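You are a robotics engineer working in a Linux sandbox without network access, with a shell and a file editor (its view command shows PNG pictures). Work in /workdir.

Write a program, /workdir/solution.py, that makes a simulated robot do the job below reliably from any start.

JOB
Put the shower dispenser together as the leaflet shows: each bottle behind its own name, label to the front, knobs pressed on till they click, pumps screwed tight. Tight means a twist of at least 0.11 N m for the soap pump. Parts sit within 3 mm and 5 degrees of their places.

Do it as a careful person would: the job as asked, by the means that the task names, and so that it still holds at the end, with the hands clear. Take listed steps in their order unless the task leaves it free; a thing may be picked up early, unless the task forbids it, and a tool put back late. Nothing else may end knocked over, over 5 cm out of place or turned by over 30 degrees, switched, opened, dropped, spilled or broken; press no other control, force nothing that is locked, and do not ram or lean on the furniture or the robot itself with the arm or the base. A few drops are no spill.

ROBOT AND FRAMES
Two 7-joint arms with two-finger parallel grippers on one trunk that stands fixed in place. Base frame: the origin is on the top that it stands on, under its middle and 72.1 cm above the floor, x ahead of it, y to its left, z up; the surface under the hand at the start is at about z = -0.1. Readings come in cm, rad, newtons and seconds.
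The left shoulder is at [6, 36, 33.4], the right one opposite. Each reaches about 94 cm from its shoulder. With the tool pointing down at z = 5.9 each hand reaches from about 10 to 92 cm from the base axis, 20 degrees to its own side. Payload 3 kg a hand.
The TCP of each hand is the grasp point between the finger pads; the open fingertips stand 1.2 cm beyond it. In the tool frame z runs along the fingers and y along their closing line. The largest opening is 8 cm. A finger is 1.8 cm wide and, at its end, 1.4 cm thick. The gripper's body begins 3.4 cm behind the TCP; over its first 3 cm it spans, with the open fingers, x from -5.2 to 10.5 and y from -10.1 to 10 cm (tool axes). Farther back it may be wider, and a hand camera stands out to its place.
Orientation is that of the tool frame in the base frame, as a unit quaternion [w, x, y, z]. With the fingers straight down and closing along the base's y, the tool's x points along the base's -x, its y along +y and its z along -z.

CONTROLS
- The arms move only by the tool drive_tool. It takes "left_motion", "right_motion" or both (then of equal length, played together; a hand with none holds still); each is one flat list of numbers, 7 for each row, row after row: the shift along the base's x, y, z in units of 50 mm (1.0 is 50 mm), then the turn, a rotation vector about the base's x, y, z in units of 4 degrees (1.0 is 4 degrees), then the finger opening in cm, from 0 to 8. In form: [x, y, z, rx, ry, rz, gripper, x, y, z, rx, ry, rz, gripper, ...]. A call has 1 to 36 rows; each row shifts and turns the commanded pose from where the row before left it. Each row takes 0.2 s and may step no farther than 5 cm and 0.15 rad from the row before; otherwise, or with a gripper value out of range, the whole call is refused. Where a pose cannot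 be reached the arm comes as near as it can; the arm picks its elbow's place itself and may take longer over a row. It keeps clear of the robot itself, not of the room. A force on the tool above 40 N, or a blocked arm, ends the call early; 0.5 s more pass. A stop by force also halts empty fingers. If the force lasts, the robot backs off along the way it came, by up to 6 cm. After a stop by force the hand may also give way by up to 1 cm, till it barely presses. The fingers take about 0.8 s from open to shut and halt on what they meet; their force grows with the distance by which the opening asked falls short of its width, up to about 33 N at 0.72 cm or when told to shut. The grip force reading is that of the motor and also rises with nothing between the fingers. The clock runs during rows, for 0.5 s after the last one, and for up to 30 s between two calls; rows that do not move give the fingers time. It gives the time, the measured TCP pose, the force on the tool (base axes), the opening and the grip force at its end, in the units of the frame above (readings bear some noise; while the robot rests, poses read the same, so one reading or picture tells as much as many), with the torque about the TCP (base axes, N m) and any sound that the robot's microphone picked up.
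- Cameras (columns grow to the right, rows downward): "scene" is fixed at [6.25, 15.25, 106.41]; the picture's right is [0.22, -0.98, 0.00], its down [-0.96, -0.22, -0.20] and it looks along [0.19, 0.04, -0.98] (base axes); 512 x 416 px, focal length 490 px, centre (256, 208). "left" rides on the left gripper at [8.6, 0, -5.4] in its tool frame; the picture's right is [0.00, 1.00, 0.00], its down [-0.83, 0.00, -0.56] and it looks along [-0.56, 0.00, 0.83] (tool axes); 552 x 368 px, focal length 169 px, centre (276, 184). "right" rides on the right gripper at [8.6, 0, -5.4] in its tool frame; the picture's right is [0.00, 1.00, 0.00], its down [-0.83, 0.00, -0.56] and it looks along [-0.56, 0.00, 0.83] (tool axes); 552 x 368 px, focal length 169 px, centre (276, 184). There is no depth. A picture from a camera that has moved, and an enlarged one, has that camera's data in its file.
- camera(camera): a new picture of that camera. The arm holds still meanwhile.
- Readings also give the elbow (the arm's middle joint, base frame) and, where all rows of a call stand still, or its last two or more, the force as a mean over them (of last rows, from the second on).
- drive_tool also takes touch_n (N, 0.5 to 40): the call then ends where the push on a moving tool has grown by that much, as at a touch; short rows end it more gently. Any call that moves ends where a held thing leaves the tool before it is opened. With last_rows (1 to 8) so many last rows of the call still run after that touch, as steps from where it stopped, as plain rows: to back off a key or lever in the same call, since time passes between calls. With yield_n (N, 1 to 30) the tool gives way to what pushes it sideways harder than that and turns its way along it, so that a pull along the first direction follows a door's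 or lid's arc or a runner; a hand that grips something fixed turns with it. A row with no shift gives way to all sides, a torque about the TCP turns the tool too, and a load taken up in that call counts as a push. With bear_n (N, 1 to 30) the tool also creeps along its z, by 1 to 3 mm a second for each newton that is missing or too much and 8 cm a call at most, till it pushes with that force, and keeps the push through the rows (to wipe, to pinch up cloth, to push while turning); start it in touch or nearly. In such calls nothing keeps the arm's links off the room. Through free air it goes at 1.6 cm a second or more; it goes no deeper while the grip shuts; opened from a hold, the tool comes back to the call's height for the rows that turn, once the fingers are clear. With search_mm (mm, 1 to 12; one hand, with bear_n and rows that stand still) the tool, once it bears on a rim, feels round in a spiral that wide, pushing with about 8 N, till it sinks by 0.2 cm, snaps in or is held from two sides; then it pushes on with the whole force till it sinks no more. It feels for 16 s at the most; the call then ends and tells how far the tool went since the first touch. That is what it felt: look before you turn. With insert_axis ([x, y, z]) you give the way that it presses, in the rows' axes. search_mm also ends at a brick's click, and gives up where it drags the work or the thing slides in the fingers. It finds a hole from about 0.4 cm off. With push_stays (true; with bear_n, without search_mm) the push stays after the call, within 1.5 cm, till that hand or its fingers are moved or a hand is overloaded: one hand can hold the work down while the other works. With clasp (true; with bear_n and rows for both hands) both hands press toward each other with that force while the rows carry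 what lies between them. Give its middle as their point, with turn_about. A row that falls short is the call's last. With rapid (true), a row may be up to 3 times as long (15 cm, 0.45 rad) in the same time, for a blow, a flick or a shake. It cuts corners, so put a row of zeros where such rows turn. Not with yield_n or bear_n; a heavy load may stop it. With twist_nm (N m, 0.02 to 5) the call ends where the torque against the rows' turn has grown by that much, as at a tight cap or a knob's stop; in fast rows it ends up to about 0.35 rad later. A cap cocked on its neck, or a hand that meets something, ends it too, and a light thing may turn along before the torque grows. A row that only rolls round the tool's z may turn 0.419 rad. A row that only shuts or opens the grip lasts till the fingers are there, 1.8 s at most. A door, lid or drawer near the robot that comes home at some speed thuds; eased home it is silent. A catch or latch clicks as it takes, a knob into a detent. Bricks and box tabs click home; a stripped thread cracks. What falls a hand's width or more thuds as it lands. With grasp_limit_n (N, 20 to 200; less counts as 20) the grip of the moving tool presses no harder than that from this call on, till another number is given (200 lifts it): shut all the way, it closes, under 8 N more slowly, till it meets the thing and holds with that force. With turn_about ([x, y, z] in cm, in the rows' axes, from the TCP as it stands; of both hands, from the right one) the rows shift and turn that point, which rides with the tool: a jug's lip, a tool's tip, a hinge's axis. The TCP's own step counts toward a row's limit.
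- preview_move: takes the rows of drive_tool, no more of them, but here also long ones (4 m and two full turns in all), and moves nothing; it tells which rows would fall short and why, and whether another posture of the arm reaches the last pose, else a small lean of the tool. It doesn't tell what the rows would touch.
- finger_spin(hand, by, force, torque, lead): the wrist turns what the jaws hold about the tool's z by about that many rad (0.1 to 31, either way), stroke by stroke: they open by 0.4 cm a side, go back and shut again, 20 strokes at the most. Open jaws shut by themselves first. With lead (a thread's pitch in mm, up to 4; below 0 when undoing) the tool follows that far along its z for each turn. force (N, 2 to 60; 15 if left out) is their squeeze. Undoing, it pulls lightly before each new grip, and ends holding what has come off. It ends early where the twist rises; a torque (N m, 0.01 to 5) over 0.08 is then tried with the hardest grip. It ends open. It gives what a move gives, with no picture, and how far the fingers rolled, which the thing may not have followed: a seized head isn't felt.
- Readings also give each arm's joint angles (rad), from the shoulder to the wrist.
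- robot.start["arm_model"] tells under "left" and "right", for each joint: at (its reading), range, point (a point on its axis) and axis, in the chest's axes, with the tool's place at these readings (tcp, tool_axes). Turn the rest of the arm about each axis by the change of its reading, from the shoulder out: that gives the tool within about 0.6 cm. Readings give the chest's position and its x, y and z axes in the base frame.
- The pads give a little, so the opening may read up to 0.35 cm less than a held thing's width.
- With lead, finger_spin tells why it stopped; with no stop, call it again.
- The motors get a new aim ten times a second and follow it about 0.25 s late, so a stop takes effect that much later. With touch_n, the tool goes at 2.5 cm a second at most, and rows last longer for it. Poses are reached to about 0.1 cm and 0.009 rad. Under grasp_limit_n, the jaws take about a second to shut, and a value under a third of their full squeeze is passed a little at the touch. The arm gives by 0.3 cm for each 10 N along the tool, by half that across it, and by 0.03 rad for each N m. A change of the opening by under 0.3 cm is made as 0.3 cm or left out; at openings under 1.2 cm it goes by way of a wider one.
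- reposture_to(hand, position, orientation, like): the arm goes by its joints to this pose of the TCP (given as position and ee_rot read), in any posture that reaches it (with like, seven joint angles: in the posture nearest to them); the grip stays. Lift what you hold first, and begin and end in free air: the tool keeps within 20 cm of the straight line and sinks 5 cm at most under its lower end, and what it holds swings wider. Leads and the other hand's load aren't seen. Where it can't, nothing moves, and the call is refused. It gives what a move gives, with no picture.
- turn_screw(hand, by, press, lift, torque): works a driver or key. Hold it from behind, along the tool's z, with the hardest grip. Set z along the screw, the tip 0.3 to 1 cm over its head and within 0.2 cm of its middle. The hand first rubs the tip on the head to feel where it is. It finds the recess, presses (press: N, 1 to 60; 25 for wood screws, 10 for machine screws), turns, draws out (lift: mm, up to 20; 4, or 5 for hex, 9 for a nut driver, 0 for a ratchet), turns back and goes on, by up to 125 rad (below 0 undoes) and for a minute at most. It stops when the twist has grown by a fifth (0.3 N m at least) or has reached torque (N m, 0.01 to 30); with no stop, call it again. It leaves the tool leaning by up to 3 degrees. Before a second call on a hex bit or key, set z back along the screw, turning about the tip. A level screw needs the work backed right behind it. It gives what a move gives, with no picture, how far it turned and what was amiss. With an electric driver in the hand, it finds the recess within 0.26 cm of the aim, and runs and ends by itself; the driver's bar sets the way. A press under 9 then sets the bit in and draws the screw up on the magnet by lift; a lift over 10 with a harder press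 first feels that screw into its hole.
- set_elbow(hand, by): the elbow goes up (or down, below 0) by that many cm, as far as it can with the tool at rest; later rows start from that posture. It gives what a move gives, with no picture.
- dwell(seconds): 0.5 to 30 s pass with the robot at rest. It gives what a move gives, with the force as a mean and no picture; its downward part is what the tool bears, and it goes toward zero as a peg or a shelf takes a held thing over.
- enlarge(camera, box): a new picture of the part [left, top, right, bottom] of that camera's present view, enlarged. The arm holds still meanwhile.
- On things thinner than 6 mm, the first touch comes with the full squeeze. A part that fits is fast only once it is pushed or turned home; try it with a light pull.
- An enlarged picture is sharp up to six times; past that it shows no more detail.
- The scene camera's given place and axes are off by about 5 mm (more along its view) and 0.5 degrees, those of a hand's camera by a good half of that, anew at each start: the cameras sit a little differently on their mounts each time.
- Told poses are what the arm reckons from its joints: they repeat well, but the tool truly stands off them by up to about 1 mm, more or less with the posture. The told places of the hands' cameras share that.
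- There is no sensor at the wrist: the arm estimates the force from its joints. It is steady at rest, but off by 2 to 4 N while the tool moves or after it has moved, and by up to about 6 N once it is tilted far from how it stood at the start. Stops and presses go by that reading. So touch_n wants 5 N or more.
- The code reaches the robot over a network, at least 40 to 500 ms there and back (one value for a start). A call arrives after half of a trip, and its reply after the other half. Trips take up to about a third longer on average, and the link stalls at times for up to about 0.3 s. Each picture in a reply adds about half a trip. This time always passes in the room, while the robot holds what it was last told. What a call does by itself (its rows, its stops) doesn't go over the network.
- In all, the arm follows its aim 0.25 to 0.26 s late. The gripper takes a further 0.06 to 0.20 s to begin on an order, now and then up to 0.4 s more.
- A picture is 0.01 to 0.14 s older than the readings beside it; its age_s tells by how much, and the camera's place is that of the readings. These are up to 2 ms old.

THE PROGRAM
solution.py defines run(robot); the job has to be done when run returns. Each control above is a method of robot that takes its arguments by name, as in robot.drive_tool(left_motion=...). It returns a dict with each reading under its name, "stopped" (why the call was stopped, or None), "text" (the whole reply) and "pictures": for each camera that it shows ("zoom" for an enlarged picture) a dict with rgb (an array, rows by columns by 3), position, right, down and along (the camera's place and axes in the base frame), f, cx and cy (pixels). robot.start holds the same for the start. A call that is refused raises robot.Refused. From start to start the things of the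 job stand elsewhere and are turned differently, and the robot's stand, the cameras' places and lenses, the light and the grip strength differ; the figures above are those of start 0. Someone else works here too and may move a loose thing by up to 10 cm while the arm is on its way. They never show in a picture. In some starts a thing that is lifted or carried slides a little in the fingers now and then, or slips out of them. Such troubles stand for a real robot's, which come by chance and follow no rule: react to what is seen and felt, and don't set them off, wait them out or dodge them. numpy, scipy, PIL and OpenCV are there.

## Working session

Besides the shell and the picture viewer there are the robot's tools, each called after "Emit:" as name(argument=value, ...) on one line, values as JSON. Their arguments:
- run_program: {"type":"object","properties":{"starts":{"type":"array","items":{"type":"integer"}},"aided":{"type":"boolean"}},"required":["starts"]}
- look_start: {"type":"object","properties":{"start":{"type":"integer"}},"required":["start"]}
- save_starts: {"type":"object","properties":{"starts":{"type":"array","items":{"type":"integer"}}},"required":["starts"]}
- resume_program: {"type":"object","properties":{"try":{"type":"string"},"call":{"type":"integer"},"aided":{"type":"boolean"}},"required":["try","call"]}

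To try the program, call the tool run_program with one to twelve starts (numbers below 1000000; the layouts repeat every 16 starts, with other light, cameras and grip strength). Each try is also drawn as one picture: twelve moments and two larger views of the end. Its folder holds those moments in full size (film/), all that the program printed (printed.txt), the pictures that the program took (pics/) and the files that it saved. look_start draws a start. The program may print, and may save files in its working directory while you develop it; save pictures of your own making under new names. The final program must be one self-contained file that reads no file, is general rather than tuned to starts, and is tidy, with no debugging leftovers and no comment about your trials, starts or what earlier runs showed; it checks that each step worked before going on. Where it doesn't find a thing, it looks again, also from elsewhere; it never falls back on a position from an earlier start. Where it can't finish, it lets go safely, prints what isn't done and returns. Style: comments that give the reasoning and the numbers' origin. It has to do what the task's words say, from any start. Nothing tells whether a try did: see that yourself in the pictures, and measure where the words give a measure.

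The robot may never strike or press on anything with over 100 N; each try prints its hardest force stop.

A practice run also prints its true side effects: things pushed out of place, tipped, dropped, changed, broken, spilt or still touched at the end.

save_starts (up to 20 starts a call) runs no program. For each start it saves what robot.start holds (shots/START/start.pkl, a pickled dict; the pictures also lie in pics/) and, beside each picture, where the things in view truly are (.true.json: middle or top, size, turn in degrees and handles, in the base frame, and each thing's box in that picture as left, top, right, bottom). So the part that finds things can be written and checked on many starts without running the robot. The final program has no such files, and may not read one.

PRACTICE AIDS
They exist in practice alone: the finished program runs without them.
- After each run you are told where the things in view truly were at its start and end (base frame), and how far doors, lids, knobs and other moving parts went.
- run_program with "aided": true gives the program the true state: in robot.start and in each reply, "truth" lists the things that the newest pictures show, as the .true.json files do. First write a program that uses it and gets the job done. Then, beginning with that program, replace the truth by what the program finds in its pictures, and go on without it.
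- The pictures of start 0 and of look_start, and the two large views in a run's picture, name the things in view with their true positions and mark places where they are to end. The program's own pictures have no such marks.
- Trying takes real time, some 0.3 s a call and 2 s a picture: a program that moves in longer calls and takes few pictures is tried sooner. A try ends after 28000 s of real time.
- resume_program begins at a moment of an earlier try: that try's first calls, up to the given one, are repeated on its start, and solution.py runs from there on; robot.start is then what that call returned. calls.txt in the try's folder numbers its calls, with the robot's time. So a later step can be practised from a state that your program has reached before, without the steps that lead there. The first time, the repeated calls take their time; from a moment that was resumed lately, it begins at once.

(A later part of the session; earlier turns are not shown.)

```bash
cd /workdir && cat src/60_*.py src/70_*.py
```

```text
# ---------------------------------------------------------------------------
# Moving
# ---------------------------------------------------------------------------

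class Trouble(Exception):
    """A step did not work out. The job then looks again and repeats it."""


class NoWay(Trouble):
    """A move cannot be made; nothing has been touched."""


def other_than(hand):
    return HANDS[hand == "left"]


def between(one, other, share):
    twist = turn_vector(other[:3, :3] @ one[:3, :3].T)
    return frame(one[:3, 3] + share * (other[:3, 3] - one[:3, 3]), turn(share * twist) @ one[:3, :3])


def load_balls(shape, grip):
    """Balls over a held part's surface, in the tool frame."""
    points = np.unique(np.round(shape.points / 1.5), axis=0, return_index=True)[1]
    return np.c_[apply(grip, shape.points[points]), np.full(len(points), 0.3)]


class Body:
    """The robot, with its latest readings. It knows the room and keeps the arms clear of it."""

    WALL_GAP = 2.5          # the walls are known to about 1.5 cm
    TRAVEL_GAP = 2.5        # between a travelling hand, or its load, and other things
    ARM_GAP = 9.0           # between the two arms: reposture_to wants about 8 cm ...
    NEAR_GAP = 4.5          # ... and drive_tool about 4

    def __init__(self, robot, room):
        self.robot, self.room = robot, room
        self.readings = dict(robot.start)
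        self.arms = {hand: Arm(robot.start, hand) for hand in HANDS}
        self.asked = {hand: 8.0 for hand in HANDS}      # the opening that each hand was last told
        self.load = {hand: None for hand in HANDS}      # (thing, its pose in the tool frame)
        self.trail = {hand: [] for hand in HANDS}       # tool poses that lead back to travelling height
        self.fixed = [(STAND, np.eye(4)), (BOOM, BOOM_POSE)] \
            + [(FOOT, shift(*arm.shoulder[:2])) for arm in self.arms.values()]
        self.fixed_blocks = Blocks(self.fixed)
        self.feet = {hand: Blocks([foot]) for hand, foot in zip(HANDS, self.fixed[2:])}
        self.random = np.random.default_rng(0)
        self.still = True
        self.heard = ""

    def call(self, control, **arguments):
        try:
            reply = getattr(self.robot, control)(**arguments)
        except self.robot.Refused as refusal:
            raise NoWay(f"{control} was refused: {refusal}") from None
        self.readings.update(reply)
        self.still = control == "dwell"
        self.heard += "".join(line for line in reply["text"].splitlines() if line.startswith("heard"))
        for hand, load in self.load.items():
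            if load:
                part, grip = load
                part.pose = self.tool(hand) @ grip
                if self.opening(hand) < 0.4 * part.width:
                    self.load[hand] = None
                    part.lose()
                    raise Trouble(f"the {part.name} slipped out of the fingers")
        return reply

    def settle(self):
        """The arm creeps on by about half a millimetre after a move."""
        if not self.still:
            self.call("dwell", seconds=0.5)

    def joints(self, hand):
        return np.array(self.readings[f"{hand}_joint angles"], float)

    def opening(self, hand):
        return self.readings[f"{hand}_gripper_width"]

    def force(self, hand):
        return np.array(self.readings[f"{hand}_ft_force"], float)

    def tool(self, hand):
        axes = Rotation.from_quat(np.roll(self.readings[f"{hand}_ee_rot"], -1)).as_matrix()
        return frame(self.readings[f"{hand}_position"], axes)

    def balls(self, hand, joints=None):
        """Arm and hand together, for each posture."""
        joints = self.joints(hand) if joints is None else joints
        arm = self.arms[hand]
        parts = arm.balls(joints), carried(arm.tool_pose(joints), HAND_HULL)
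        return np.hstack([part[0] for part in parts]), np.hstack([part[1] for part in parts])

    # -- clearance ----------------------------------------------------------

    def tool_gap(self, poses, balls, blocks, floor=0.0):
        """Gap between balls that ride on the tool and the table or the things on it."""
        centres, radii = carried(poses, balls)
        above = (centres[..., 2] - radii).min(1) - self.room.level - floor
        return np.minimum(np.minimum(above, blocks.gap(centres, radii)), self.fixed_blocks.gap(centres, radii))

    def travel_slack(self, poses, balls, blocks):
        return self.tool_gap(poses, balls, blocks, self.room.cruise) - self.TRAVEL_GAP

    def arm_slack(self, hand, joints, blocks, travelling):
        """How much more room than needed the arm has from walls, things and the robot's own parts."""
        arm = self.arms[hand]
        centres, radii = self.balls(hand, joints)
        links = np.r_[arm.ball_links, np.full(len(HAND_HULL), 7)]

        def of(first, last):
            chosen = (links >= first) & (links <= last)
            return centres[:, chosen], radii[chosen]

        outer = of(2, 6)
        body = carried(arm.tool_pose(joints), HAND_BALLS)
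        foot = self.feet[other_than(hand)]
        shoulder = self.arms[other_than(hand)].shoulder[None, None], np.array([10.0])
        return np.min([self.room.wall_gap(*of(2, 7)) - self.WALL_GAP,
                       (outer[0][..., 2] - outer[1]).min(1) - travelling * self.room.cruise - 2,
                       blocks.gap(*of(2, 5)) - 1.5, blocks.gap(*of(6, 6)) - 0.3,
                       self.fixed_blocks.gap(*outer) - 1.5, self.fixed_blocks.gap(*body) - 1.2,
                       foot.gap(*outer, 13.0) - (self.ARM_GAP if travelling else self.NEAR_GAP),
                       ball_gap(of(2, 7), shoulder) - travelling * self.ARM_GAP,
                       foot.gap(*body, 8.0) - travelling * self.NEAR_GAP,
                       ball_gap(of(0, 1), of(5, 6)) - 1, ball_gap(of(0, 3), body) - 1.5], 0)

    def travel_balls(self, hand):
        balls = [HAND_BALLS, finger_balls(self.opening(hand))]
        if self.load[hand]:
            balls.append(load_balls(self.load[hand][0].shape, self.load[hand][1]))
        return np.vstack(balls)

    def surroundings(self, *but):
        return self.room.blocks([*but, *(load[0] for load in self.load.values() if load)])

    # -- choosing postures ----------------------------------------------------

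    def strain(self, hand, joints, slack):
        return self.arms[hand].awkwardness(joints) + 0.25 * np.maximum(3 - slack, 0) ** 2

    def follow(self, hand, lines, blocks, travelling=True):
        """The best postures along each line of tool poses: (costs, joints). No way costs infinity."""
        arm, lines = self.arms[hand], np.array(lines)
        costs, chosen = np.full(len(lines), np.inf), np.zeros(lines.shape[:2] + (7,))
        if not len(lines):
            return costs, chosen
        seeds = [np.vstack([self.joints(hand), arm.seeds(line[0], 0 if travelling else 10, self.random)])
                 for line in lines]
        owner = np.repeat(np.arange(len(lines)), len(seeds[0]))
        path, cost = np.vstack(seeds)[:, None], np.zeros(len(owner))
        for k in range(lines.shape[1]):
            joints, good = arm.solve(lines[owner, k], path[:, -1])
            if k:
                good &= np.abs(joints - path[:, -1])[:, :6].max(1) < 0.7
            if not good.any():
                return costs, chosen
            slack = np.full(len(good), -1.0)
            slack[good] = self.arm_slack(hand, joints[good], blocks, travelling)
            cost = np.maximum(cost, self.strain(hand, joints, slack))
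            good = slack > 0
            path, cost, owner = np.hstack([path, joints[:, None]])[good], cost[good], owner[good]
            if not good.any():
                return costs, chosen
        cost += 0.1 * np.abs(path[:, -1] - self.joints(hand)).max(1)
        for k in np.argsort(-cost):
            costs[owner[k]], chosen[owner[k]] = cost[k], path[k, 1:]
        return costs, chosen

    def dips(self, hand, goals, height, opening, blocks):
        """Like follow, for going straight up by height from each tool pose among the things."""
        costs, chosen = np.full(len(goals), np.inf), np.zeros((len(goals), 2, 7))
        ups = np.linspace(0, height, 2 + int(height / 2))
        poses = np.array([shift(z=up) @ goal for goal in goals for up in ups])
        body, fingers = (self.tool_gap(poses, balls, blocks).reshape(len(goals), -1).min(1)
                         for balls in (HAND_BALLS, finger_balls(opening)))
        free = (body > 0.5) & (fingers > 0)
        costs[free], chosen[free] = self.follow(hand, poses.reshape(len(goals), -1, 4, 4)[free][:, [0, -1]], blocks, False)
        return costs + np.maximum(1.8 - body, 0), chosen

    def way_out(self, hand, joints, balls, blocks, load, load_blocks):
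        """Postures, joined by straight tool moves, from one among the things to one fit for travel; or None."""
        arm, ways, count = self.arms[hand], [(0.0, [joints])], 150
        both = np.vstack([balls, load])

        def gaps(poses):
            return np.minimum(self.tool_gap(poses, balls, blocks), self.tool_gap(poses, load, load_blocks))

        least = min(0.8, gaps(arm.tool_pose(joints))[0] - 0.1)
        # Straight up if that is roomy; else random legs, each round going on from the best ends so far.
        for tries in (1, count, count, count):
            parents = self.random.integers(len(ways), size=tries)
            now, cost = np.array([ways[k][1][-1] for k in parents]), np.array([ways[k][0] for k in parents])
            starts = arm.tool_pose(now)
            wild = self.random.uniform(0, 1, (tries, 1)) * (np.arange(tries)[:, None] > 0)
            moves, twists = wild * self.random.normal(0, 8, (tries, 3)), wild * self.random.normal(0, 0.3, (tries, 3))
            centres, radii = carried(starts, both)
            short = self.room.level + self.room.cruise + self.TRAVEL_GAP - (centres[..., 2] - radii).min(1)
            moves[:, 2] = (np.maximum(short, 0) + 2.5) * np.where(np.arange(tries) % 3 == 2, 1 - wild[:, 0], 1 + wild[:, 0] / 4)
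            cost += 0.03 * np.linalg.norm(moves, axis=1) + 0.5 * np.linalg.norm(twists, axis=1)
            alive = np.arange(tries)
            for share in np.linspace(0.1, 1, 10):
                poses = starts[alive]
                poses[:, :3, :3] = Rotation.from_rotvec(share * twists[alive]).as_matrix() @ poses[:, :3, :3]
                poses[:, :3, 3] += share * moves[alive]
                moved, good = arm.solve(poses, now[alive], rounds=12)
                slack, gap = self.arm_slack(hand, moved, blocks, False), gaps(poses)
                good &= (np.abs(moved - now[alive]).max(1) < 0.3) & (slack > 0) & (gap > least)
                now[alive] = moved
                cost[alive] += 0.1 * (self.strain(hand, moved, slack) + 2 * np.maximum(2 - gap, 0))
                alive = alive[good]
                if not len(alive):
                    break
            else:
                slack = np.minimum(self.arm_slack(hand, now[alive], blocks, True),
                                   self.travel_slack(arm.tool_pose(now[alive]), both, blocks))
                if slack.max() > 0:
                    k = min(alive[slack > 0], key=lambda k: cost[k] + 0.5 * arm.awkwardness(now[k]))
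                    return ways[parents[k]][1] + [now[k]]
                best = alive[np.argsort(cost[alive] - 0.3 * slack)[:8]]
                ways = ways[:1] + [(cost[k], ways[parents[k]][1] + [now[k]]) for k in best]
        return None

    def free_steps(self, hand, poses, blocks, balls):
        """How many of these tool poses, which lead on from the present one, the arm can pass through."""
        arm, joints = self.arms[hand], [self.joints(hand)]
        for pose in poses:
            reached, good = arm.solve(pose, joints[-1:])
            if not good[0]:
                break
            joints.append(reached[0])
        joints = np.array(joints)
        slacks = np.array([self.arm_slack(hand, joints, blocks, False),
                           self.tool_gap(arm.tool_pose(joints), balls, blocks) - 0.8,
                           ball_gap(self.balls(hand, joints), self.balls(other_than(hand))) - self.NEAR_GAP])
        return int(np.cumprod(np.all(slacks >= np.minimum(slacks[:, :1] - 0.1, 0), 0)).sum()) - 1

    def is_free(self, hand, goal):
        """Whether the tool, with its load, can go straight from here to a pose close by."""
        poses = [between(self.tool(hand), goal, k / 6) for k in range(1, 7)]
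        return self.free_steps(hand, poses, self.surroundings(), self.travel_balls(hand)) == len(poses)

    def can_glide(self, hand, poses):
        """Ask the robot itself whether it can go through these poses, since its own limits are what counts."""
        rows = []
        for here, there in zip([self.tool(hand), *poses], poses):
            leg = np.r_[(there[:3, 3] - here[:3, 3]) / 5, np.degrees(turn_vector(there[:3, :3] @ here[:3, :3].T)) / 4]
            rows += [*(leg / 4).tolist(), self.asked[hand]] * 4
        text = self.robot.preview_move(**{f"{hand}_motion": rows})["text"]
        if "fall short" in text: print('   preview', text[:260]) #DEV
        return "fall short" not in text

    def route(self, hand, goal, past_other=True):
        """Postures from here to the goal, such that even joint moves between them are clear; else None."""
        arm, start = self.arms[hand], self.joints(hand)
        blocks, balls = self.surroundings(), self.travel_balls(hand)
        other = self.balls(other_than(hand))
        ends = arm.tool_pose([start, goal])
        # An open bottle should not lean more on its way than it does at either end.
        upright = self.load[hand][1][:3, 2] if self.load[hand] else None

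        def slacks(joints):
            poses = arm.tool_pose(joints)
            rows = [self.arm_slack(hand, joints, blocks, True), self.travel_slack(poses, balls, blocks)]
            if past_other:
                rows += [ball_gap(self.balls(hand, joints), other) - self.ARM_GAP,
                         ball_gap(carried(poses, balls[len(HAND_BALLS):]), other) - self.NEAR_GAP]
            if upright is not None:
                rows.append((20 - np.degrees(np.arccos(np.clip(poses[:, 2, :3] @ upright, -1, 1)))) / 10)
            return np.array(rows)

        least = np.minimum(slacks(np.array([start, goal])).min(1, keepdims=True) - 0.4, 0)

        def clear(one, other):
            steps = np.linspace(one, other, 3 + int(np.abs(other - one).max() / 0.04))
            tips = arm.tool_pose(steps)[:, :3, 3]
            # reposture_to itself allows the tool 20 cm off the straight line and 5 cm under its ends.
            straight = np.linalg.norm(tips - np.linspace(tips[0], tips[-1], len(tips)), axis=1).max() < 15
            return straight and tips[:, 2].min() > min(tips[[0, -1], 2]) - 3 and np.all(slacks(steps) >= least)

        if clear(start, goal):
            return [goal]
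        nodes, known = np.array([start, goal]), {(0, 1): False}
< truncated lines 284-321 >
...at(), 1).tolist())
            if np.abs(self.joints(hand) - joints).max() > 0.3: print('   POSTURE', joints, self.joints(hand)) #DEV
            if reply["stopped"]:
                raise Trouble(reply["stopped"])

    def make_way(self, hand, passing, working):
        """Take the other arm away if it is near postures that this one will travel through or work in."""
        idle = other_than(hand)
        centres, radii = self.balls(hand, np.array([*passing, *working]))
        margins = np.array([self.ARM_GAP] * len(passing) + [self.NEAR_GAP] * len(working))
        swept = centres.reshape(1, -1, 3), (margins[:, None] + radii).ravel()
        now = ball_gap(self.balls(idle), swept)[0]
        if now > 2:
            return
        foot = shift(*self.arms[idle].shoulder[:2])
        spots = [[foot @ spin(z=bearing) @ shift(out, 0, high) @ pointing_down(0)]
                 for bearing in rad(np.arange(-100, 101, 20)) for out in (32, 42, 52) for high in (34, 48)]
        costs, joints = self.follow(idle, spots, self.surroundings())
        gaps = np.array([ball_gap(self.balls(idle, posture), swept)[0] for posture in joints[:, 0]])
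        costs = np.where(gaps > now + 0.5, costs - 0.3 * np.minimum(gaps, 16) - 2 * np.minimum(gaps, 2), np.inf)
        for k in np.argsort(costs)[:6]:
            route = np.isfinite(costs[k]) and self.route(idle, joints[k, 0])
            if route:
                self.swing(idle, route)
                return

    def travel(self, hand, goal, then=()):
        """Go through free air to a posture. then: postures that will follow, which need room too."""
        for either in HANDS:
            self.rise(either)
        route = self.route(hand, goal, past_other=False)
        if route:
            legs = zip([self.joints(hand)] + route, route)
            self.make_way(hand, [joints for leg in legs for joints in np.linspace(*leg, 10)], then)
            route = self.route(hand, goal)
        if not route:
            raise NoWay(f"no clear way for the {hand} arm")
        self.swing(hand, route)

    def descend(self, hand, poses):
        """Go in among the things, slowly enough to stop at a touch, and remember the way back."""
        for pose in poses:
            self.trail[hand].append(self.tool(hand))
            self.glide(hand, pose, touch_n=12.0)
        self.trail[hand].append(self.tool(hand))

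    def rise(self, hand):
        """Go back the way the hand came, then straight up until hand and load are fit for travel."""
        trail = self.trail[hand]
        if trail and trail[-1][2, 3] > self.tool(hand)[2, 3] + 0.2:
            # No part weighs near 12 N, so a load that pulls back that hard is caught on something.
            guard = {"touch_n": 12.0} if self.load[hand] else {}
            if self.step(hand, UP * (trail[-1][2, 3] - self.tool(hand)[2, 3]), speed=5.0, **guard)["stopped"] and guard:
                raise Trouble(f"the {self.release(hand).name} is stuck")
        while trail:
            pose = trail.pop()
            if apart(pose, self.tool(hand)) > 0.5 or angle_between(pose, self.tool(hand)) > 0.05:
                self.step_to(hand, pose)
        arm, here, joints = self.arms[hand], self.tool(hand), [self.joints(hand)]
        poses = np.array([shift(z=up) @ here for up in range(25)])
        slack = self.travel_slack(poses, self.travel_balls(hand), self.surroundings())
        if slack[0] >= -0.5:
            return
        top = 0
        for up in range(1, int(np.argmax(slack >= min(0, slack.max() - 0.1))) + 1):
            joints, good = arm.solve(poses[up], joints, spare=0.01)
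            if not good[0]:
                break
            top = up
        if top:
            self.step_to(hand, poses[top])

    def step(self, hand, move=(0, 0, 0), twist=(0, 0, 0), speed=12.0, rate=0.6, wait=0, **options):
        """Shift (cm) and turn (rad) the tool evenly, at speed cm/s or rate rad/s; then wait some rows."""
        count = int(np.ceil(max(np.linalg.norm(move) / speed, np.linalg.norm(twist) / rate, 0.1) / 0.2))
        count = min(count, 36 - wait)
        row = [*np.divide(move, 5 * count), *np.degrees(twist) / (4 * count), self.asked[hand]]
        rows = row * count + [0, 0, 0, 0, 0, 0, self.asked[hand]] * wait
        return self.call("drive_tool", **{f"{hand}_motion": [float(v) for v in rows]}, **options)

    def step_to(self, hand, goal, **options):
        here = self.tool(hand)
        return self.step(hand, goal[:3, 3] - here[:3, 3], turn_vector(goal[:3, :3] @ here[:3, :3].T), **options)

    def glide(self, hand, goal, **options):
        """A straight move that should meet nothing."""
        reply = self.step_to(hand, goal, **options)
        if reply["stopped"]:
            raise Trouble(reply["stopped"])
        if apart(self.tool(hand), goal) > 1.0:
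            raise Trouble(f"the {hand} hand fell short of its goal")

    def glide_exactly(self, hand, goal, within=0.04):
        """One move ends up to a millimetre off; small further ones take up the rest."""
        for _ in range(3):
            self.glide(hand, goal, speed=4.0, wait=2)
            if apart(self.tool(hand), goal) < within and angle_between(self.tool(hand), goal) < within / 8:
                break

    def set_opening(self, hand, width, **options):
        self.asked[hand] = float(np.clip(width, 0, 8))
        return self.step(hand, **options)

    def release(self, hand, spare=1.0):
        """Let go of the load, and return it."""
        part, self.load[hand] = self.load[hand][0], None
        self.set_opening(hand, part.width + spare, wait=3)
        return part


# ---------------------------------------------------------------------------
# Looking
# ---------------------------------------------------------------------------

MOUNT_SPREAD = [0.4] * 3 + [0.006] * 3      # how far a hand camera sits off its given place (cm, rad)
POSTURE_SPREAD = [0.03] * 3 + [0.0007] * 3  # how far the told pose errs from one posture to the next


class Eyes:
    """Takes pictures, calibrates the hand cameras, and finds and measures things."""

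    def __init__(self, body):
        self.body, self.room, self.robot = body, body.room, body.robot
        self.mount_error = {camera: np.zeros(6) for camera in (*HANDS, "scene")}

    def view(self, picture, camera):
        body = self.body
        view = View(picture, camera, self.mount_error[camera], body.opening(camera) if camera in HANDS else None)
        view.colours = Colours(view.rgb)
        # A hand camera sees its own hand from so near that balls are no use for that.
        balls = [body.arms[hand].balls(body.joints(hand)) if hand == camera else body.balls(hand) for hand in HANDS]
        view.robot = robot_pixels(view, body.fixed, (np.vstack([centres[0] for centres, _ in balls]),
                                                     np.hstack([radii for _, radii in balls])))
        return view

    def wide(self, camera):
        self.body.settle()
        return self.view(self.robot.camera(camera=camera)["pictures"][camera], camera)

    def close(self, hand, points, spare=1.0):
        """An enlarged picture from the hand's camera that takes in these points, and spare cm round them."""
        self.body.settle()
        start = self.robot.start["pictures"][hand]
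        size = np.array(start["rgb"].shape[1::-1])
        seen = apply(inverse(self.body.tool(hand) @ MOUNT @ nudge(self.mount_error[hand])), points)
        depth = np.maximum(seen[:, 2:], 2)
        low, high = (np.clip(end((seen[:, :2] + side * spare) / depth * start["f"], 0) + size / 2, 0, size)
                     for end, side in ((np.min, -1), (np.max, 1)))
        extent = np.ceil(size * np.clip(np.max((high - low) / size), 1 / 6, 1))     # sharp up to six times
        corner = np.clip(np.round((low + high - extent) / 2), 0, size - extent)
        reply = self.robot.enlarge(camera=hand, box=[int(v) for v in (*corner, *(corner + extent))])
        return self.view(reply["pictures"]["zoom"], hand)

    def stand_over(self, hand, spot, heights, yaws, pitches=(0.0, 0.3), behind=(0.0, 0.35)):
        """Bring the hand's camera over a spot, or a share of its height behind it. False if it can't."""
        poses = []
        for height, yaw, pitch, back in itertools.product(heights, yaws, pitches, behind):
            eye = shift(*spot[:2], self.room.level + height) @ spin(z=yaw) @ shift(x=-back * height)
            poses.append(frame(eye[:3, 3]) @ pointing_down(yaw, pitch) @ frame(-MOUNT[:3, 3]))
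        body = self.body
        poses, blocks = np.array(poses), body.surroundings()
        poses = poses[body.travel_slack(poses, body.travel_balls(hand), blocks) > 0]
        costs, joints = body.follow(hand, poses[:, None], blocks)
        for k in np.argsort(costs)[:3]:
            if np.isfinite(costs[k]):
                try:
                    body.travel(hand, joints[k, 0])
                    return True
                except NoWay:
                    continue
        return False

    # -- calibration ------------------------------------------------------------

    def find_fingers(self, hand, views):
        """A first calibration: shift the camera until the fingers' edges lie on those that all views share."""
        view = views[0]
        slopes = [np.dstack([cv2.Sobel(v.smooth(0.8), -1, *order) for order in ((1, 0), (0, 1))]) for v in views]
        shared = np.mean([np.tanh(2 * np.linalg.norm(slope, axis=2)) for slope in slopes], 0)
        dark = np.mean([v.colours["dark"] for v in views], 0)
        edges, pads = [], []
        for shape, pose in view.fingers():
            to_camera = inverse(view.told) @ pose
            edges.append(apply(to_camera, shape.points[shape.edges_from(inverse(to_camera)[:3, 3])[::3]]))
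            pad = shape.solids[0]
            pads.append(apply(to_camera, pad.mean(0) + 0.7 * (pad - pad.mean(0))))
        trials = np.array(list(itertools.product(np.arange(-1.2, 1.21, 0.1), repeat=3)))
        score = sum(sample(image, view.pixels(np.vstack(points) - trials[:, None])).mean(1)
                    for image, points in ((shared, edges), (0.5 * dark, pads)))
        self.mount_error[hand][:3] = trials[score.argmax()]

    def finger_views(self, hand):
        pad = apply(shift(y=self.body.opening(hand) / 2), FINGER.solids[0])
        return [self.close(hand, apply(self.body.tool(hand), pad * (1, side, 1)), 1.2) for side in (1, -1)]

    def calibrate(self, finger_views, thing, views):
        """Fit both cameras' mounts, and the table's height, to the fingers and to one thing seen from all round."""
        def camera(view, x, posture=0):
            first = 6 * HANDS.index(view.camera)
            return inverse(view.told @ nudge(x[first:first + 6] + posture))

        sightings = [Sighting(view, shape, lambda x, v=view, p=pose: camera(v, x) @ p, weight=0.3)
                     for view in finger_views for shape, pose in view.fingers()]
        sightings += [Sighting(view, thing.shape, screens=self.room.placed([thing]),
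                               locate=lambda x, v=view, k=18 + 6 * k: camera(v, x, x[k:k + 6]) @ thing.pose @ nudge(x[12:18]))
                      for k, view in enumerate(views)]
        spread = 2 * MOUNT_SPREAD + [2, 2, 1, 0.001, 0.001, 0.2] + len(views) * POSTURE_SPREAD
        x = np.zeros(len(spread))
        x[:12] = np.hstack([self.mount_error[hand] for hand in HANDS])
        x = fit(sightings[:-len(views)], spread[:12] + [0] * (len(x) - 12), (0.25, 0.1), x)
        x = fit(sightings[-len(views):], [0] * 12 + spread[12:18] + [0] * (len(x) - 18), (1.6, 0.8, 0.4), x)
        x = fit(sightings, spread, (0.2, 0, 0), x)
        for k, hand in enumerate(HANDS):
            self.mount_error[hand][:] = x[6 * k:6 * k + 6]
        support = [sighting.support(x) for sighting in sightings[-len(views):]]
        thing.pose = thing.pose @ nudge(x[12:18])
        return float(np.median(support))

    # -- finding and measuring ----------------------------------------------------

    def judge(self, thing, pose, views, hidden):
        """Mean likeness over the views that show that place; one glimpse of it counts for little."""
        scores, shares = np.array([likeness(view, thing, pose, mask) for view, mask in zip(views, hidden)]).T
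        return float(scores @ shares ** 2 / (np.sum(shares ** 2) + 0.15))

    def hidden(self, view, thing):
        return view.robot | covered(view, self.room.placed([thing, *thing.bearers]))

    def search(self, thing, views, rests=None):
        """The best (score, pose) for the thing in these pictures, leaving out what known things explain."""
        hidden = [self.hidden(view, thing) for view in views]
        if thing.colour == "dark":
            plates = [(PLATE, pose) for shape, pose in self.body.fixed if shape is FOOT]
            hidden = [mask | covered(view, plates) for view, mask in zip(views, hidden)]
        top = [(Shape([box(2 - TABLE_DEEP, -1.5, 1.5 - self.room.width / 2, self.room.width / 2 - 1.5, -1, 0)], 99),
                self.room.table)]
        hidden = [mask | ~covered(view, top) for view, mask in zip(views, hidden)]
        headings = heading(self.room.table) + rad(np.arange(-130, -49, 4)) if thing.shape is LEAFLET else None
        found = []
        for rest in rests or thing.rests[:1]:
            for view, mask in zip(views, hidden):
                for _, pose in search_view(view, thing, rest, self.room.level, mask, headings)[:4]:
                    found.append((self.judge(thing, pose, views, hidden), pose))
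        best = (0.0, None)
        for _, pose in sorted(found, key=lambda entry: -entry[0])[:4]:
            pose, support = self.measure(thing, pose, views, reaches=(1.5, 0.7, 0))
            score = self.judge(thing, pose, views, hidden) * (0.6 + 0.5 * support)
            best = max(best, (score, pose), key=lambda entry: entry[0])
        return best

    def measure(self, thing, pose, views, spread=(2, 2, 0.02, 0, 0, 0.3), reaches=(0.8, 0.3, 0), axes=None, riders=()):
        """Refine a pose on the pictures' edges: (pose, share of edges found).

        spread is in the frame axes. riders are things that sit on this one and move with it."""
        axes = frame(pose[:3, 3]) if axes is None else axes
        sightings = []
        for member, place in [(thing, pose), *((rider, rider.pose) for rider in riders)]:
            sightings += [Sighting(view, member.shape,
                                   lambda x, v=view, local=inverse(axes) @ place: inverse(v.pose) @ axes @ nudge(x) @ local,
                                   self.room.placed([member]), 0.05 if view.camera == "scene" else 1.0) for view in views]
        x = fit(sightings, spread, reaches)
        support = [sighting.support(x) for sighting in sightings]
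        counts = [len(sighting.points) * sighting.weight + 1e-6 for sighting in sightings]
        return axes @ nudge(x) @ inverse(axes) @ pose, float(np.average(support, weights=counts))
```

```bash
cd /workdir && sed -n 280,325p src/60_*.py; cat src/75_*.py
```

```text
        if clear(start, goal):
            return [goal]
        nodes, known = np.array([start, goal]), {(0, 1): False}
        for spread in (4, 12, 20, 30):
            shares = np.r_[0, 0, 1, 1, self.random.uniform(0, 1, 40)]
            poses = [shift(*self.random.normal(0, spread, 2) * (0 < share < 1), self.random.uniform(2, 10 + spread))
                     @ between(*ends, share) for share in shares]
            seeds = start + shares[:, None] * (goal - start)
            for pose, seeded in zip(poses, arm.tool_pose(seeds)):
                # Turn about the vertical the way the joints do, which need not be the short way.
                gap = seeded[:2, :3] @ pose[:2, :3].T
                pose[:3, :3] = turn(UP * np.arctan2(gap[1, 0] - gap[0, 1], np.trace(gap))) @ pose[:3, :3]
            seeds = np.clip(seeds + self.random.normal(0, spread / 50, seeds.shape), arm.low + 0.1, arm.high - 0.1)
            joints = np.vstack([arm.solve(np.array(poses), seeds, spare=0.1)[0], seeds[:2 * (spread - 4)]])
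            nodes = np.vstack([nodes, joints[np.all(slacks(joints) > 0.3, 0)]])
            lengths = 1 + np.linalg.norm(nodes[:, None] - nodes, axis=2) + 0.2 * arm.awkwardness(nodes)
            for _ in range(150):
                for (i, j), good in known.items():
                    if not good:
                        lengths[i, j] = lengths[j, i] = np.inf
                before = dijkstra(lengths, indices=1, return_predecessors=True)[1]
                if before[0] < 0:
                    break
                order = [0]
                while order[-1] != 1:
                    order.append(before[order[-1]])
                legs = [tuple(sorted(leg)) for leg in zip(order, order[1:])]
                for leg in legs:
                    if leg not in known:
                        known[leg] = clear(*nodes[list(leg)])
                if all(known[leg] for leg in legs):
                    return list(nodes[order[1:]])
        return None

    # -- moves ----------------------------------------------------------------

    def swing(self, hand, route):
        for joints in route:
            pose = self.arms[hand].tool_pose(joints)[0]
            reply = self.call("reposture_to", hand=hand, position=pose[:3, 3].tolist(), like=joints.tolist(),
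                              orientation=np.roll(Rotation.from_matrix(pose[:3, :3]).as_quat(), 1).tolist())
            if np.abs(self.joints(hand) - joints).max() > 0.3: print('   POSTURE', joints, self.joints(hand)) #DEV
            if reply["stopped"]:
                raise Trouble(reply["stopped"])

# ---------------------------------------------------------------------------
# Keeping track of where things are
# ---------------------------------------------------------------------------

def patch(half_wide, y, low, high):
    """Sample points on an upright face."""
    return np.array([(x, y, z) for x in np.linspace(-half_wide, half_wide, 9) for z in np.linspace(low, high, 5)])


class Survey:
    """Finds the kit on the table, and keeps the things' poses up to date."""

    FOUND = 0.3         # a search score that only the thing itself reaches

    def __init__(self, kit, eyes):
        self.kit, self.eyes, self.body, self.room = kit, eyes, eyes.body, eyes.room

    def begin(self):
        kit, room, eyes = self.kit, self.room, self.eyes
        first = [eyes.view(picture, camera) for camera, picture in eyes.robot.start["pictures"].items()]
        room.table, room.width = find_table(first)
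        for hand in HANDS:
            self.body.rise(hand)
        views = self.overview()
        for hand in HANDS:
            eyes.find_fingers(hand, [view for view in first + views if view.camera == hand])
        room.table, room.width = find_table([view for view in first + views if view.camera != "scene"])
        views += [view for view in first if view.camera == "scene"]
        dump('survey.pkl', [raw(v) for v in views]) #DEV
        self.find((kit.leaflet, kit.caddy), views)
        self.locate(kit.leaflet, kit.caddy)
        room.cruise = BOTTLE_HIGH
        views += self.calibrate()
        room.level = kit.caddy.pose[2, 3]
        self.find((*kit.bottles, kit.bar, kit.dish, *kit.pumps), views)
        self.locate(*kit.bottles, kit.bar, kit.dish, *kit.pumps)
        self.find_rack(views)
        self.find(kit.knobs, views)
        self.locate(*kit.knobs)
        room.bar_rest = kit.bar.pose
        if not kit.bottles[0].seats and not self.look_from_sides(kit.caddy, self.read_names):
            raise Trouble("the names on the caddy could not be read")
        for t in kit.things: print(t.name, P(t.pose), getattr(t, 'facing', '')) #DEV

    def overview(self):
        """Pictures nearly straight down, from over four spots of the table."""
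        room, eyes, views = self.room, self.eyes, []
        for hand, across in (("left", 30), ("right", -4), ("right", -32), ("left", 10)):
            yaws = heading(room.table) + rad([-50, -25, 0, 25, 50])
            if eyes.stand_over(hand, apply(room.table, (-46, across, 0)), (44, 50), yaws, (0.3, 0.5), (0, 0.15)):
                views.append(eyes.wide(hand))
        return views

    def hands_for(self, spot):
        """An empty hand first, then the one with the spot nearer to the middle of its reach."""
        body = self.body
        return sorted(HANDS, key=lambda hand: (body.load[hand] is not None,
                                               abs(np.linalg.norm((spot - body.arms[hand].shoulder)[:2]) - 48)))

    def looks(self, thing):
        """Fresh pictures: of where the thing last was, then of the whole table, spot by spot."""
        eyes, room = self.eyes, self.room
        spots = [apply(room.table, (deep, across, 0)) for across in (0, -26, 26, -52, 52) for deep in (-52, -28)]
        if thing.last_seen is not None:
            spots = [thing.last_seen] + sorted(spots, key=lambda spot: np.linalg.norm(spot - thing.last_seen))
        for spot in spots:
            for hand in self.hands_for(spot):
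                if eyes.stand_over(hand, spot, (30, 36, 44), heading(room.table) + rad(np.arange(-90, 91, 30)), (0.2, 0.45),
                                   (0, 0.2)):
                    yield [eyes.wide(hand), eyes.wide("scene")]
                    break

    def locate(self, *things):
        """Go looking for those of the things whose place isn't known."""
        for thing in things:
            if thing.pose is None:
                for views in self.looks(thing):
                    self.review(views[0])
                    self.find([thing], views, thing.rests)
                    if thing.pose is not None:
                        break
                else:
                    raise Trouble(f"the {thing.name} is nowhere to be seen")

    def review(self, view):
        """Check the loose things that this picture shows well. Returns those that are no longer there."""
        held = [load[0] for load in self.body.load.values() if load]
        gone = []
        for part in self.kit.parts:
            if part.pose is not None and part.seat is None and part not in held:
                score, share = likeness(view, part, part.pose, self.eyes.hidden(view, part))
                sight = view.pose[:3, 3] - part.middle
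                if share > 0.7 and np.linalg.norm(sight) < min(40, 2.2 * sight[2]):
                    if score < 0.35: print('   review', part.name, round(score, 2), round(share, 2)) #DEV
                    if score < 0.15:
                        gone.append(part)
        for part in gone:
            part.lose()
        return gone

    def find(self, things, views, rests=None):
        for thing in things:
            score, pose = self.eyes.search(thing, views, rests)
            print('find', thing.name, round(score, 2), P(pose)) #DEV
            if score > self.FOUND:
                self.note(thing, pose, views)
            else:
                thing.lose()

    def note(self, thing, pose, views):
        """Take a newly found pose. Of those that look alike, keep the one nearest to the old."""
        stayed = thing.pose is not None and apart(pose, thing.pose) < 1.2
        if stayed:
            turned = heading(inverse(thing.pose) @ pose)
            pose = pose @ spin(z=(wrap(turned, thing.period) if thing.period else 0) - turned)
            stayed = angle_between(pose, thing.pose) < 0.25
        thing.pose = pose
        if thing.shape is BOTTLE:
            thing.clues *= stayed
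            self.read_label(thing, views)

    def find_rack(self, views):
        """The rack is as brown as the table, so it is found from the pumps that stand in it."""
        kit = self.kit
        spots = np.array([pump.pose[:2, 3] for pump in kit.pumps])
        along = np.linalg.svd(spots - spots.mean(0))[2][0]
        guess = shift(*spots.mean(0), self.room.level) @ spin(z=np.arctan2(along[1], along[0]))
        kit.rack.pose = self.eyes.measure(kit.rack, guess, views, (0.3, 0.3, 0, 0, 0, 0.03), (0.4, 0))[0]
        for pump in kit.pumps:
            pump.bearers = [kit.rack]

    def calibrate(self):
        """Both hand cameras see their own fingers, and the caddy from its front left and front right."""
        eyes, caddy, fingers, views, around = self.eyes, self.kit.caddy, [], [], []
        for hand in HANDS:
            front = heading(caddy.pose) + np.pi / 2
            for heights, yaws, behind in (((23, 27), (-75, -55, -35), (0.1, 0.4, 0.7)),
                                          ((23, 27), (10, 30, 50), (0.6, 0.8))):
                if eyes.stand_over(hand, caddy.middle, heights, front + rad(yaws), (-0.2, 0, 0.25), behind):
                    views.append(eyes.close(hand, caddy.corners(), 1.5))
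                fingers += eyes.finger_views(hand)
            around.append(eyes.wide(hand))
        dump('cal.pkl', [[raw(v) for v in vs] for vs in (fingers, views, around)]) #DEV
        support = eyes.calibrate(fingers, caddy, views)
        print('cal', support, {h: np.round(e * [1, 1, 1, 57, 57, 57], 2) for h, e in eyes.mount_error.items()}, P(caddy.pose)) #DEV
        self.read_names(views)
        return around

    def face_colour(self, thing, pose, points, colour, views):
        """How much a face that looks along -y has this colour, and how many pixels show it."""
        total = pixels = 0.0
        spots = apply(pose, points)
        for view in views:
            sight = view.pose[:3, 3] - spots.mean(0)
            slant = -unit(sight) @ pose[:3, 1]
            shown = view.shows(spots, self.room.placed([thing]))
            shown &= sample(view.robot.astype(np.uint8), view.project(spots)) == 0
            if slant > 0.2 and shown.mean() > 0.5 and view.camera != "scene":
                area = np.ptp(points, axis=0)[[0, 2]].prod() * slant * shown.mean() * view.f ** 2 / (sight @ sight)
                total += area * sample(view.colours[colour], view.project(spots[shown])).mean()
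                pixels += area
        return total / max(pixels, 1e-6), pixels

    def read_names(self, views):
        """Each name plate has the colour of its bottle."""
        caddy, bottles = self.kit.caddy, self.kit.bottles
        shares = np.array([[self.face_colour(caddy, caddy.pose @ shift(x), patch(2.7, -0.8, 2.9, 3.7), bottle.colour,
                                             views)[0] for x in (-PITCH, 0, PITCH)] for bottle in bottles])
        print('names', shares.round(2).tolist()) #DEV
        order = max(itertools.permutations(range(3)), key=lambda slots: shares[range(3), slots].sum())
        if np.sort(shares[range(3), order])[1] > 0.25:
            for bottle, slot in zip(bottles, order):
                bottle.seats = [shift((slot - 1) * PITCH, ROW_Y, FLOOR)]
        return bool(bottles[0].seats)

    def read_label(self, bottle, views):
        """Turn the bottle's pose so that -y is the side most likely to have the label."""
        sides = [bottle.pose @ spin(z=k * np.pi / 2) for k in range(4)]
        bare, pixels = np.array([self.face_colour(bottle, side, patch(1.5, -2.62, 5.3, 7.2), bottle.colour, views)
                                 for side in sides]).T
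        # A few pixels can mislead; some hundreds settle it.
        clues = (1 - 2 * bare) * np.minimum(pixels / 400, 1)
        clues = np.where(np.abs(clues) > 0.8 * np.abs(bottle.clues), clues, bottle.clues)
        print('   label', bottle.name, bare, pixels.round(), clues) #DEV
        front = int(np.argmax(clues + (0.1, 0, 0, 0)))
        bottle.pose, bottle.clues = sides[front], np.roll(clues, -front)

    def look_from_sides(self, thing, done):
        """Take oblique pictures of a thing, going round from the robot's side, until done(views)."""
        eyes, views = self.eyes, []
        for side in (0, 90, -90, 180):
            yaws = heading(self.room.table) + rad(side + np.array([0, 25, -25]))
            for hand in self.hands_for(thing.middle):
                if eyes.stand_over(hand, thing.middle, (23, 30), yaws, (-0.2, 0.1), (0.45, 0.7)):
                    views.append(eyes.close(hand, thing.corners(), 2.0))
                    if done(views):
                        return True
                    break
        return False

    def find_label(self, bottle):
        def seen(views):
            self.find([bottle], views)
            return bottle.facing or bottle.pose is None

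        if not bottle.facing and not (self.look_from_sides(bottle, seen) and bottle.facing):
            raise Trouble(f"the label of the {bottle.name} was not seen")

    def measure_caddy(self, views, reaches=(0.6, 0.2, 0)):
        caddy = self.kit.caddy
        pose, support = self.eyes.measure(caddy, caddy.pose, views, (1, 1, 0.03, 0, 0, 0.1), reaches, riders=self.kit.seated())
        print('   caddy', P(inverse(caddy.pose) @ pose), round(support, 2)) #DEV
        if support < 0.3:
            raise Trouble("the caddy is not where it was")
        self.kit.move_caddy(pose)
        show(views[0], [(t.shape, t.pose) for t in [caddy, *self.kit.seated()]], 'caddy', self.room) #DEV

    def view_seated(self, part):
        """A close picture of a part in the caddy: from the front, but a pump from the side, where its nozzle shows."""
        front = heading(self.kit.caddy.pose) + np.pi / 2
        sides, behind = ((55, 70, 85), (0.1, 0.3)) if part.shape is PUMP else ((5, 20, 40), (0.45, 0.65))
        for hand in sorted(HANDS, key=lambda hand: apart(self.body.tool(hand), part.pose)):
            if self.eyes.stand_over(hand, part.middle, (25, 30), front + rad(np.outer((1, -1), sides).ravel()),
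                                    (-0.1, 0.2), behind):
                self.body.set_opening(hand, 8)
                self.measure_caddy([self.eyes.close(hand, self.kit.caddy.corners(), 1.0)])
                return self.eyes.close(hand, part.corners()[part.corners()[:, 2] > part.pose[2, 3] - 1], 1.5)
        raise NoWay(f"no hand can get a view of the {part.name}")

    def nozzle_lag(self, pump, view):
        """How far a seated pump has stayed behind the turn that the fingers gave it."""
        body = [(Shape(PUMP.solids[:3]), pump.pose)]
        hidden = view.robot | covered(view, body + [(PUMP, other.pose) for other in self.kit.pumps
                                                    if other.seat is not None and other is not pump])
        nozzle = Thing("nozzle", NOZZLE, "dark", [])
        sighting = Sighting(view, NOZZLE, lambda x: inverse(view.pose) @ pump.pose @ spin(z=x[0]), body)
        # The nozzle meets a finger at 47 degrees, so it cannot lag much more than that.
        angles = rad(np.arange(-16, 65, 2))
        scores = [sighting.support([angle]) + np.prod(likeness(view, nozzle, pump.pose @ spin(z=angle), hidden))
                  for angle in angles]
        print('   nozzle', np.round(scores, 1)[::2]) #DEV
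        return fit([sighting], [1.0], (0.2, 0), angles[[np.argmax(scores)]])[0]

    def is_in_seat(self, part, view):
        """Whether the picture shows the part where it should be, within the 3 mm and 5 degrees allowed."""
        spread = (0.5, 0.5, 0.2, 0.02, 0.02, 0.1 if part.period else 0)
        pose, support = self.eyes.measure(part, part.pose, [view], spread, (0.5, 0.2, 0))
        print('   seat', part.name, P(inverse(part.pose) @ pose), round(support, 2)) #DEV
        show(view, [(part.shape, pose)], 'seat') #DEV
        planned = part.pose
        if part.shape is BOTTLE:
            self.read_label(part, [view])
        return support > 0.35 and apart(pose, planned) < 0.3 and angle_between(pose, part.pose) < rad(5)
```

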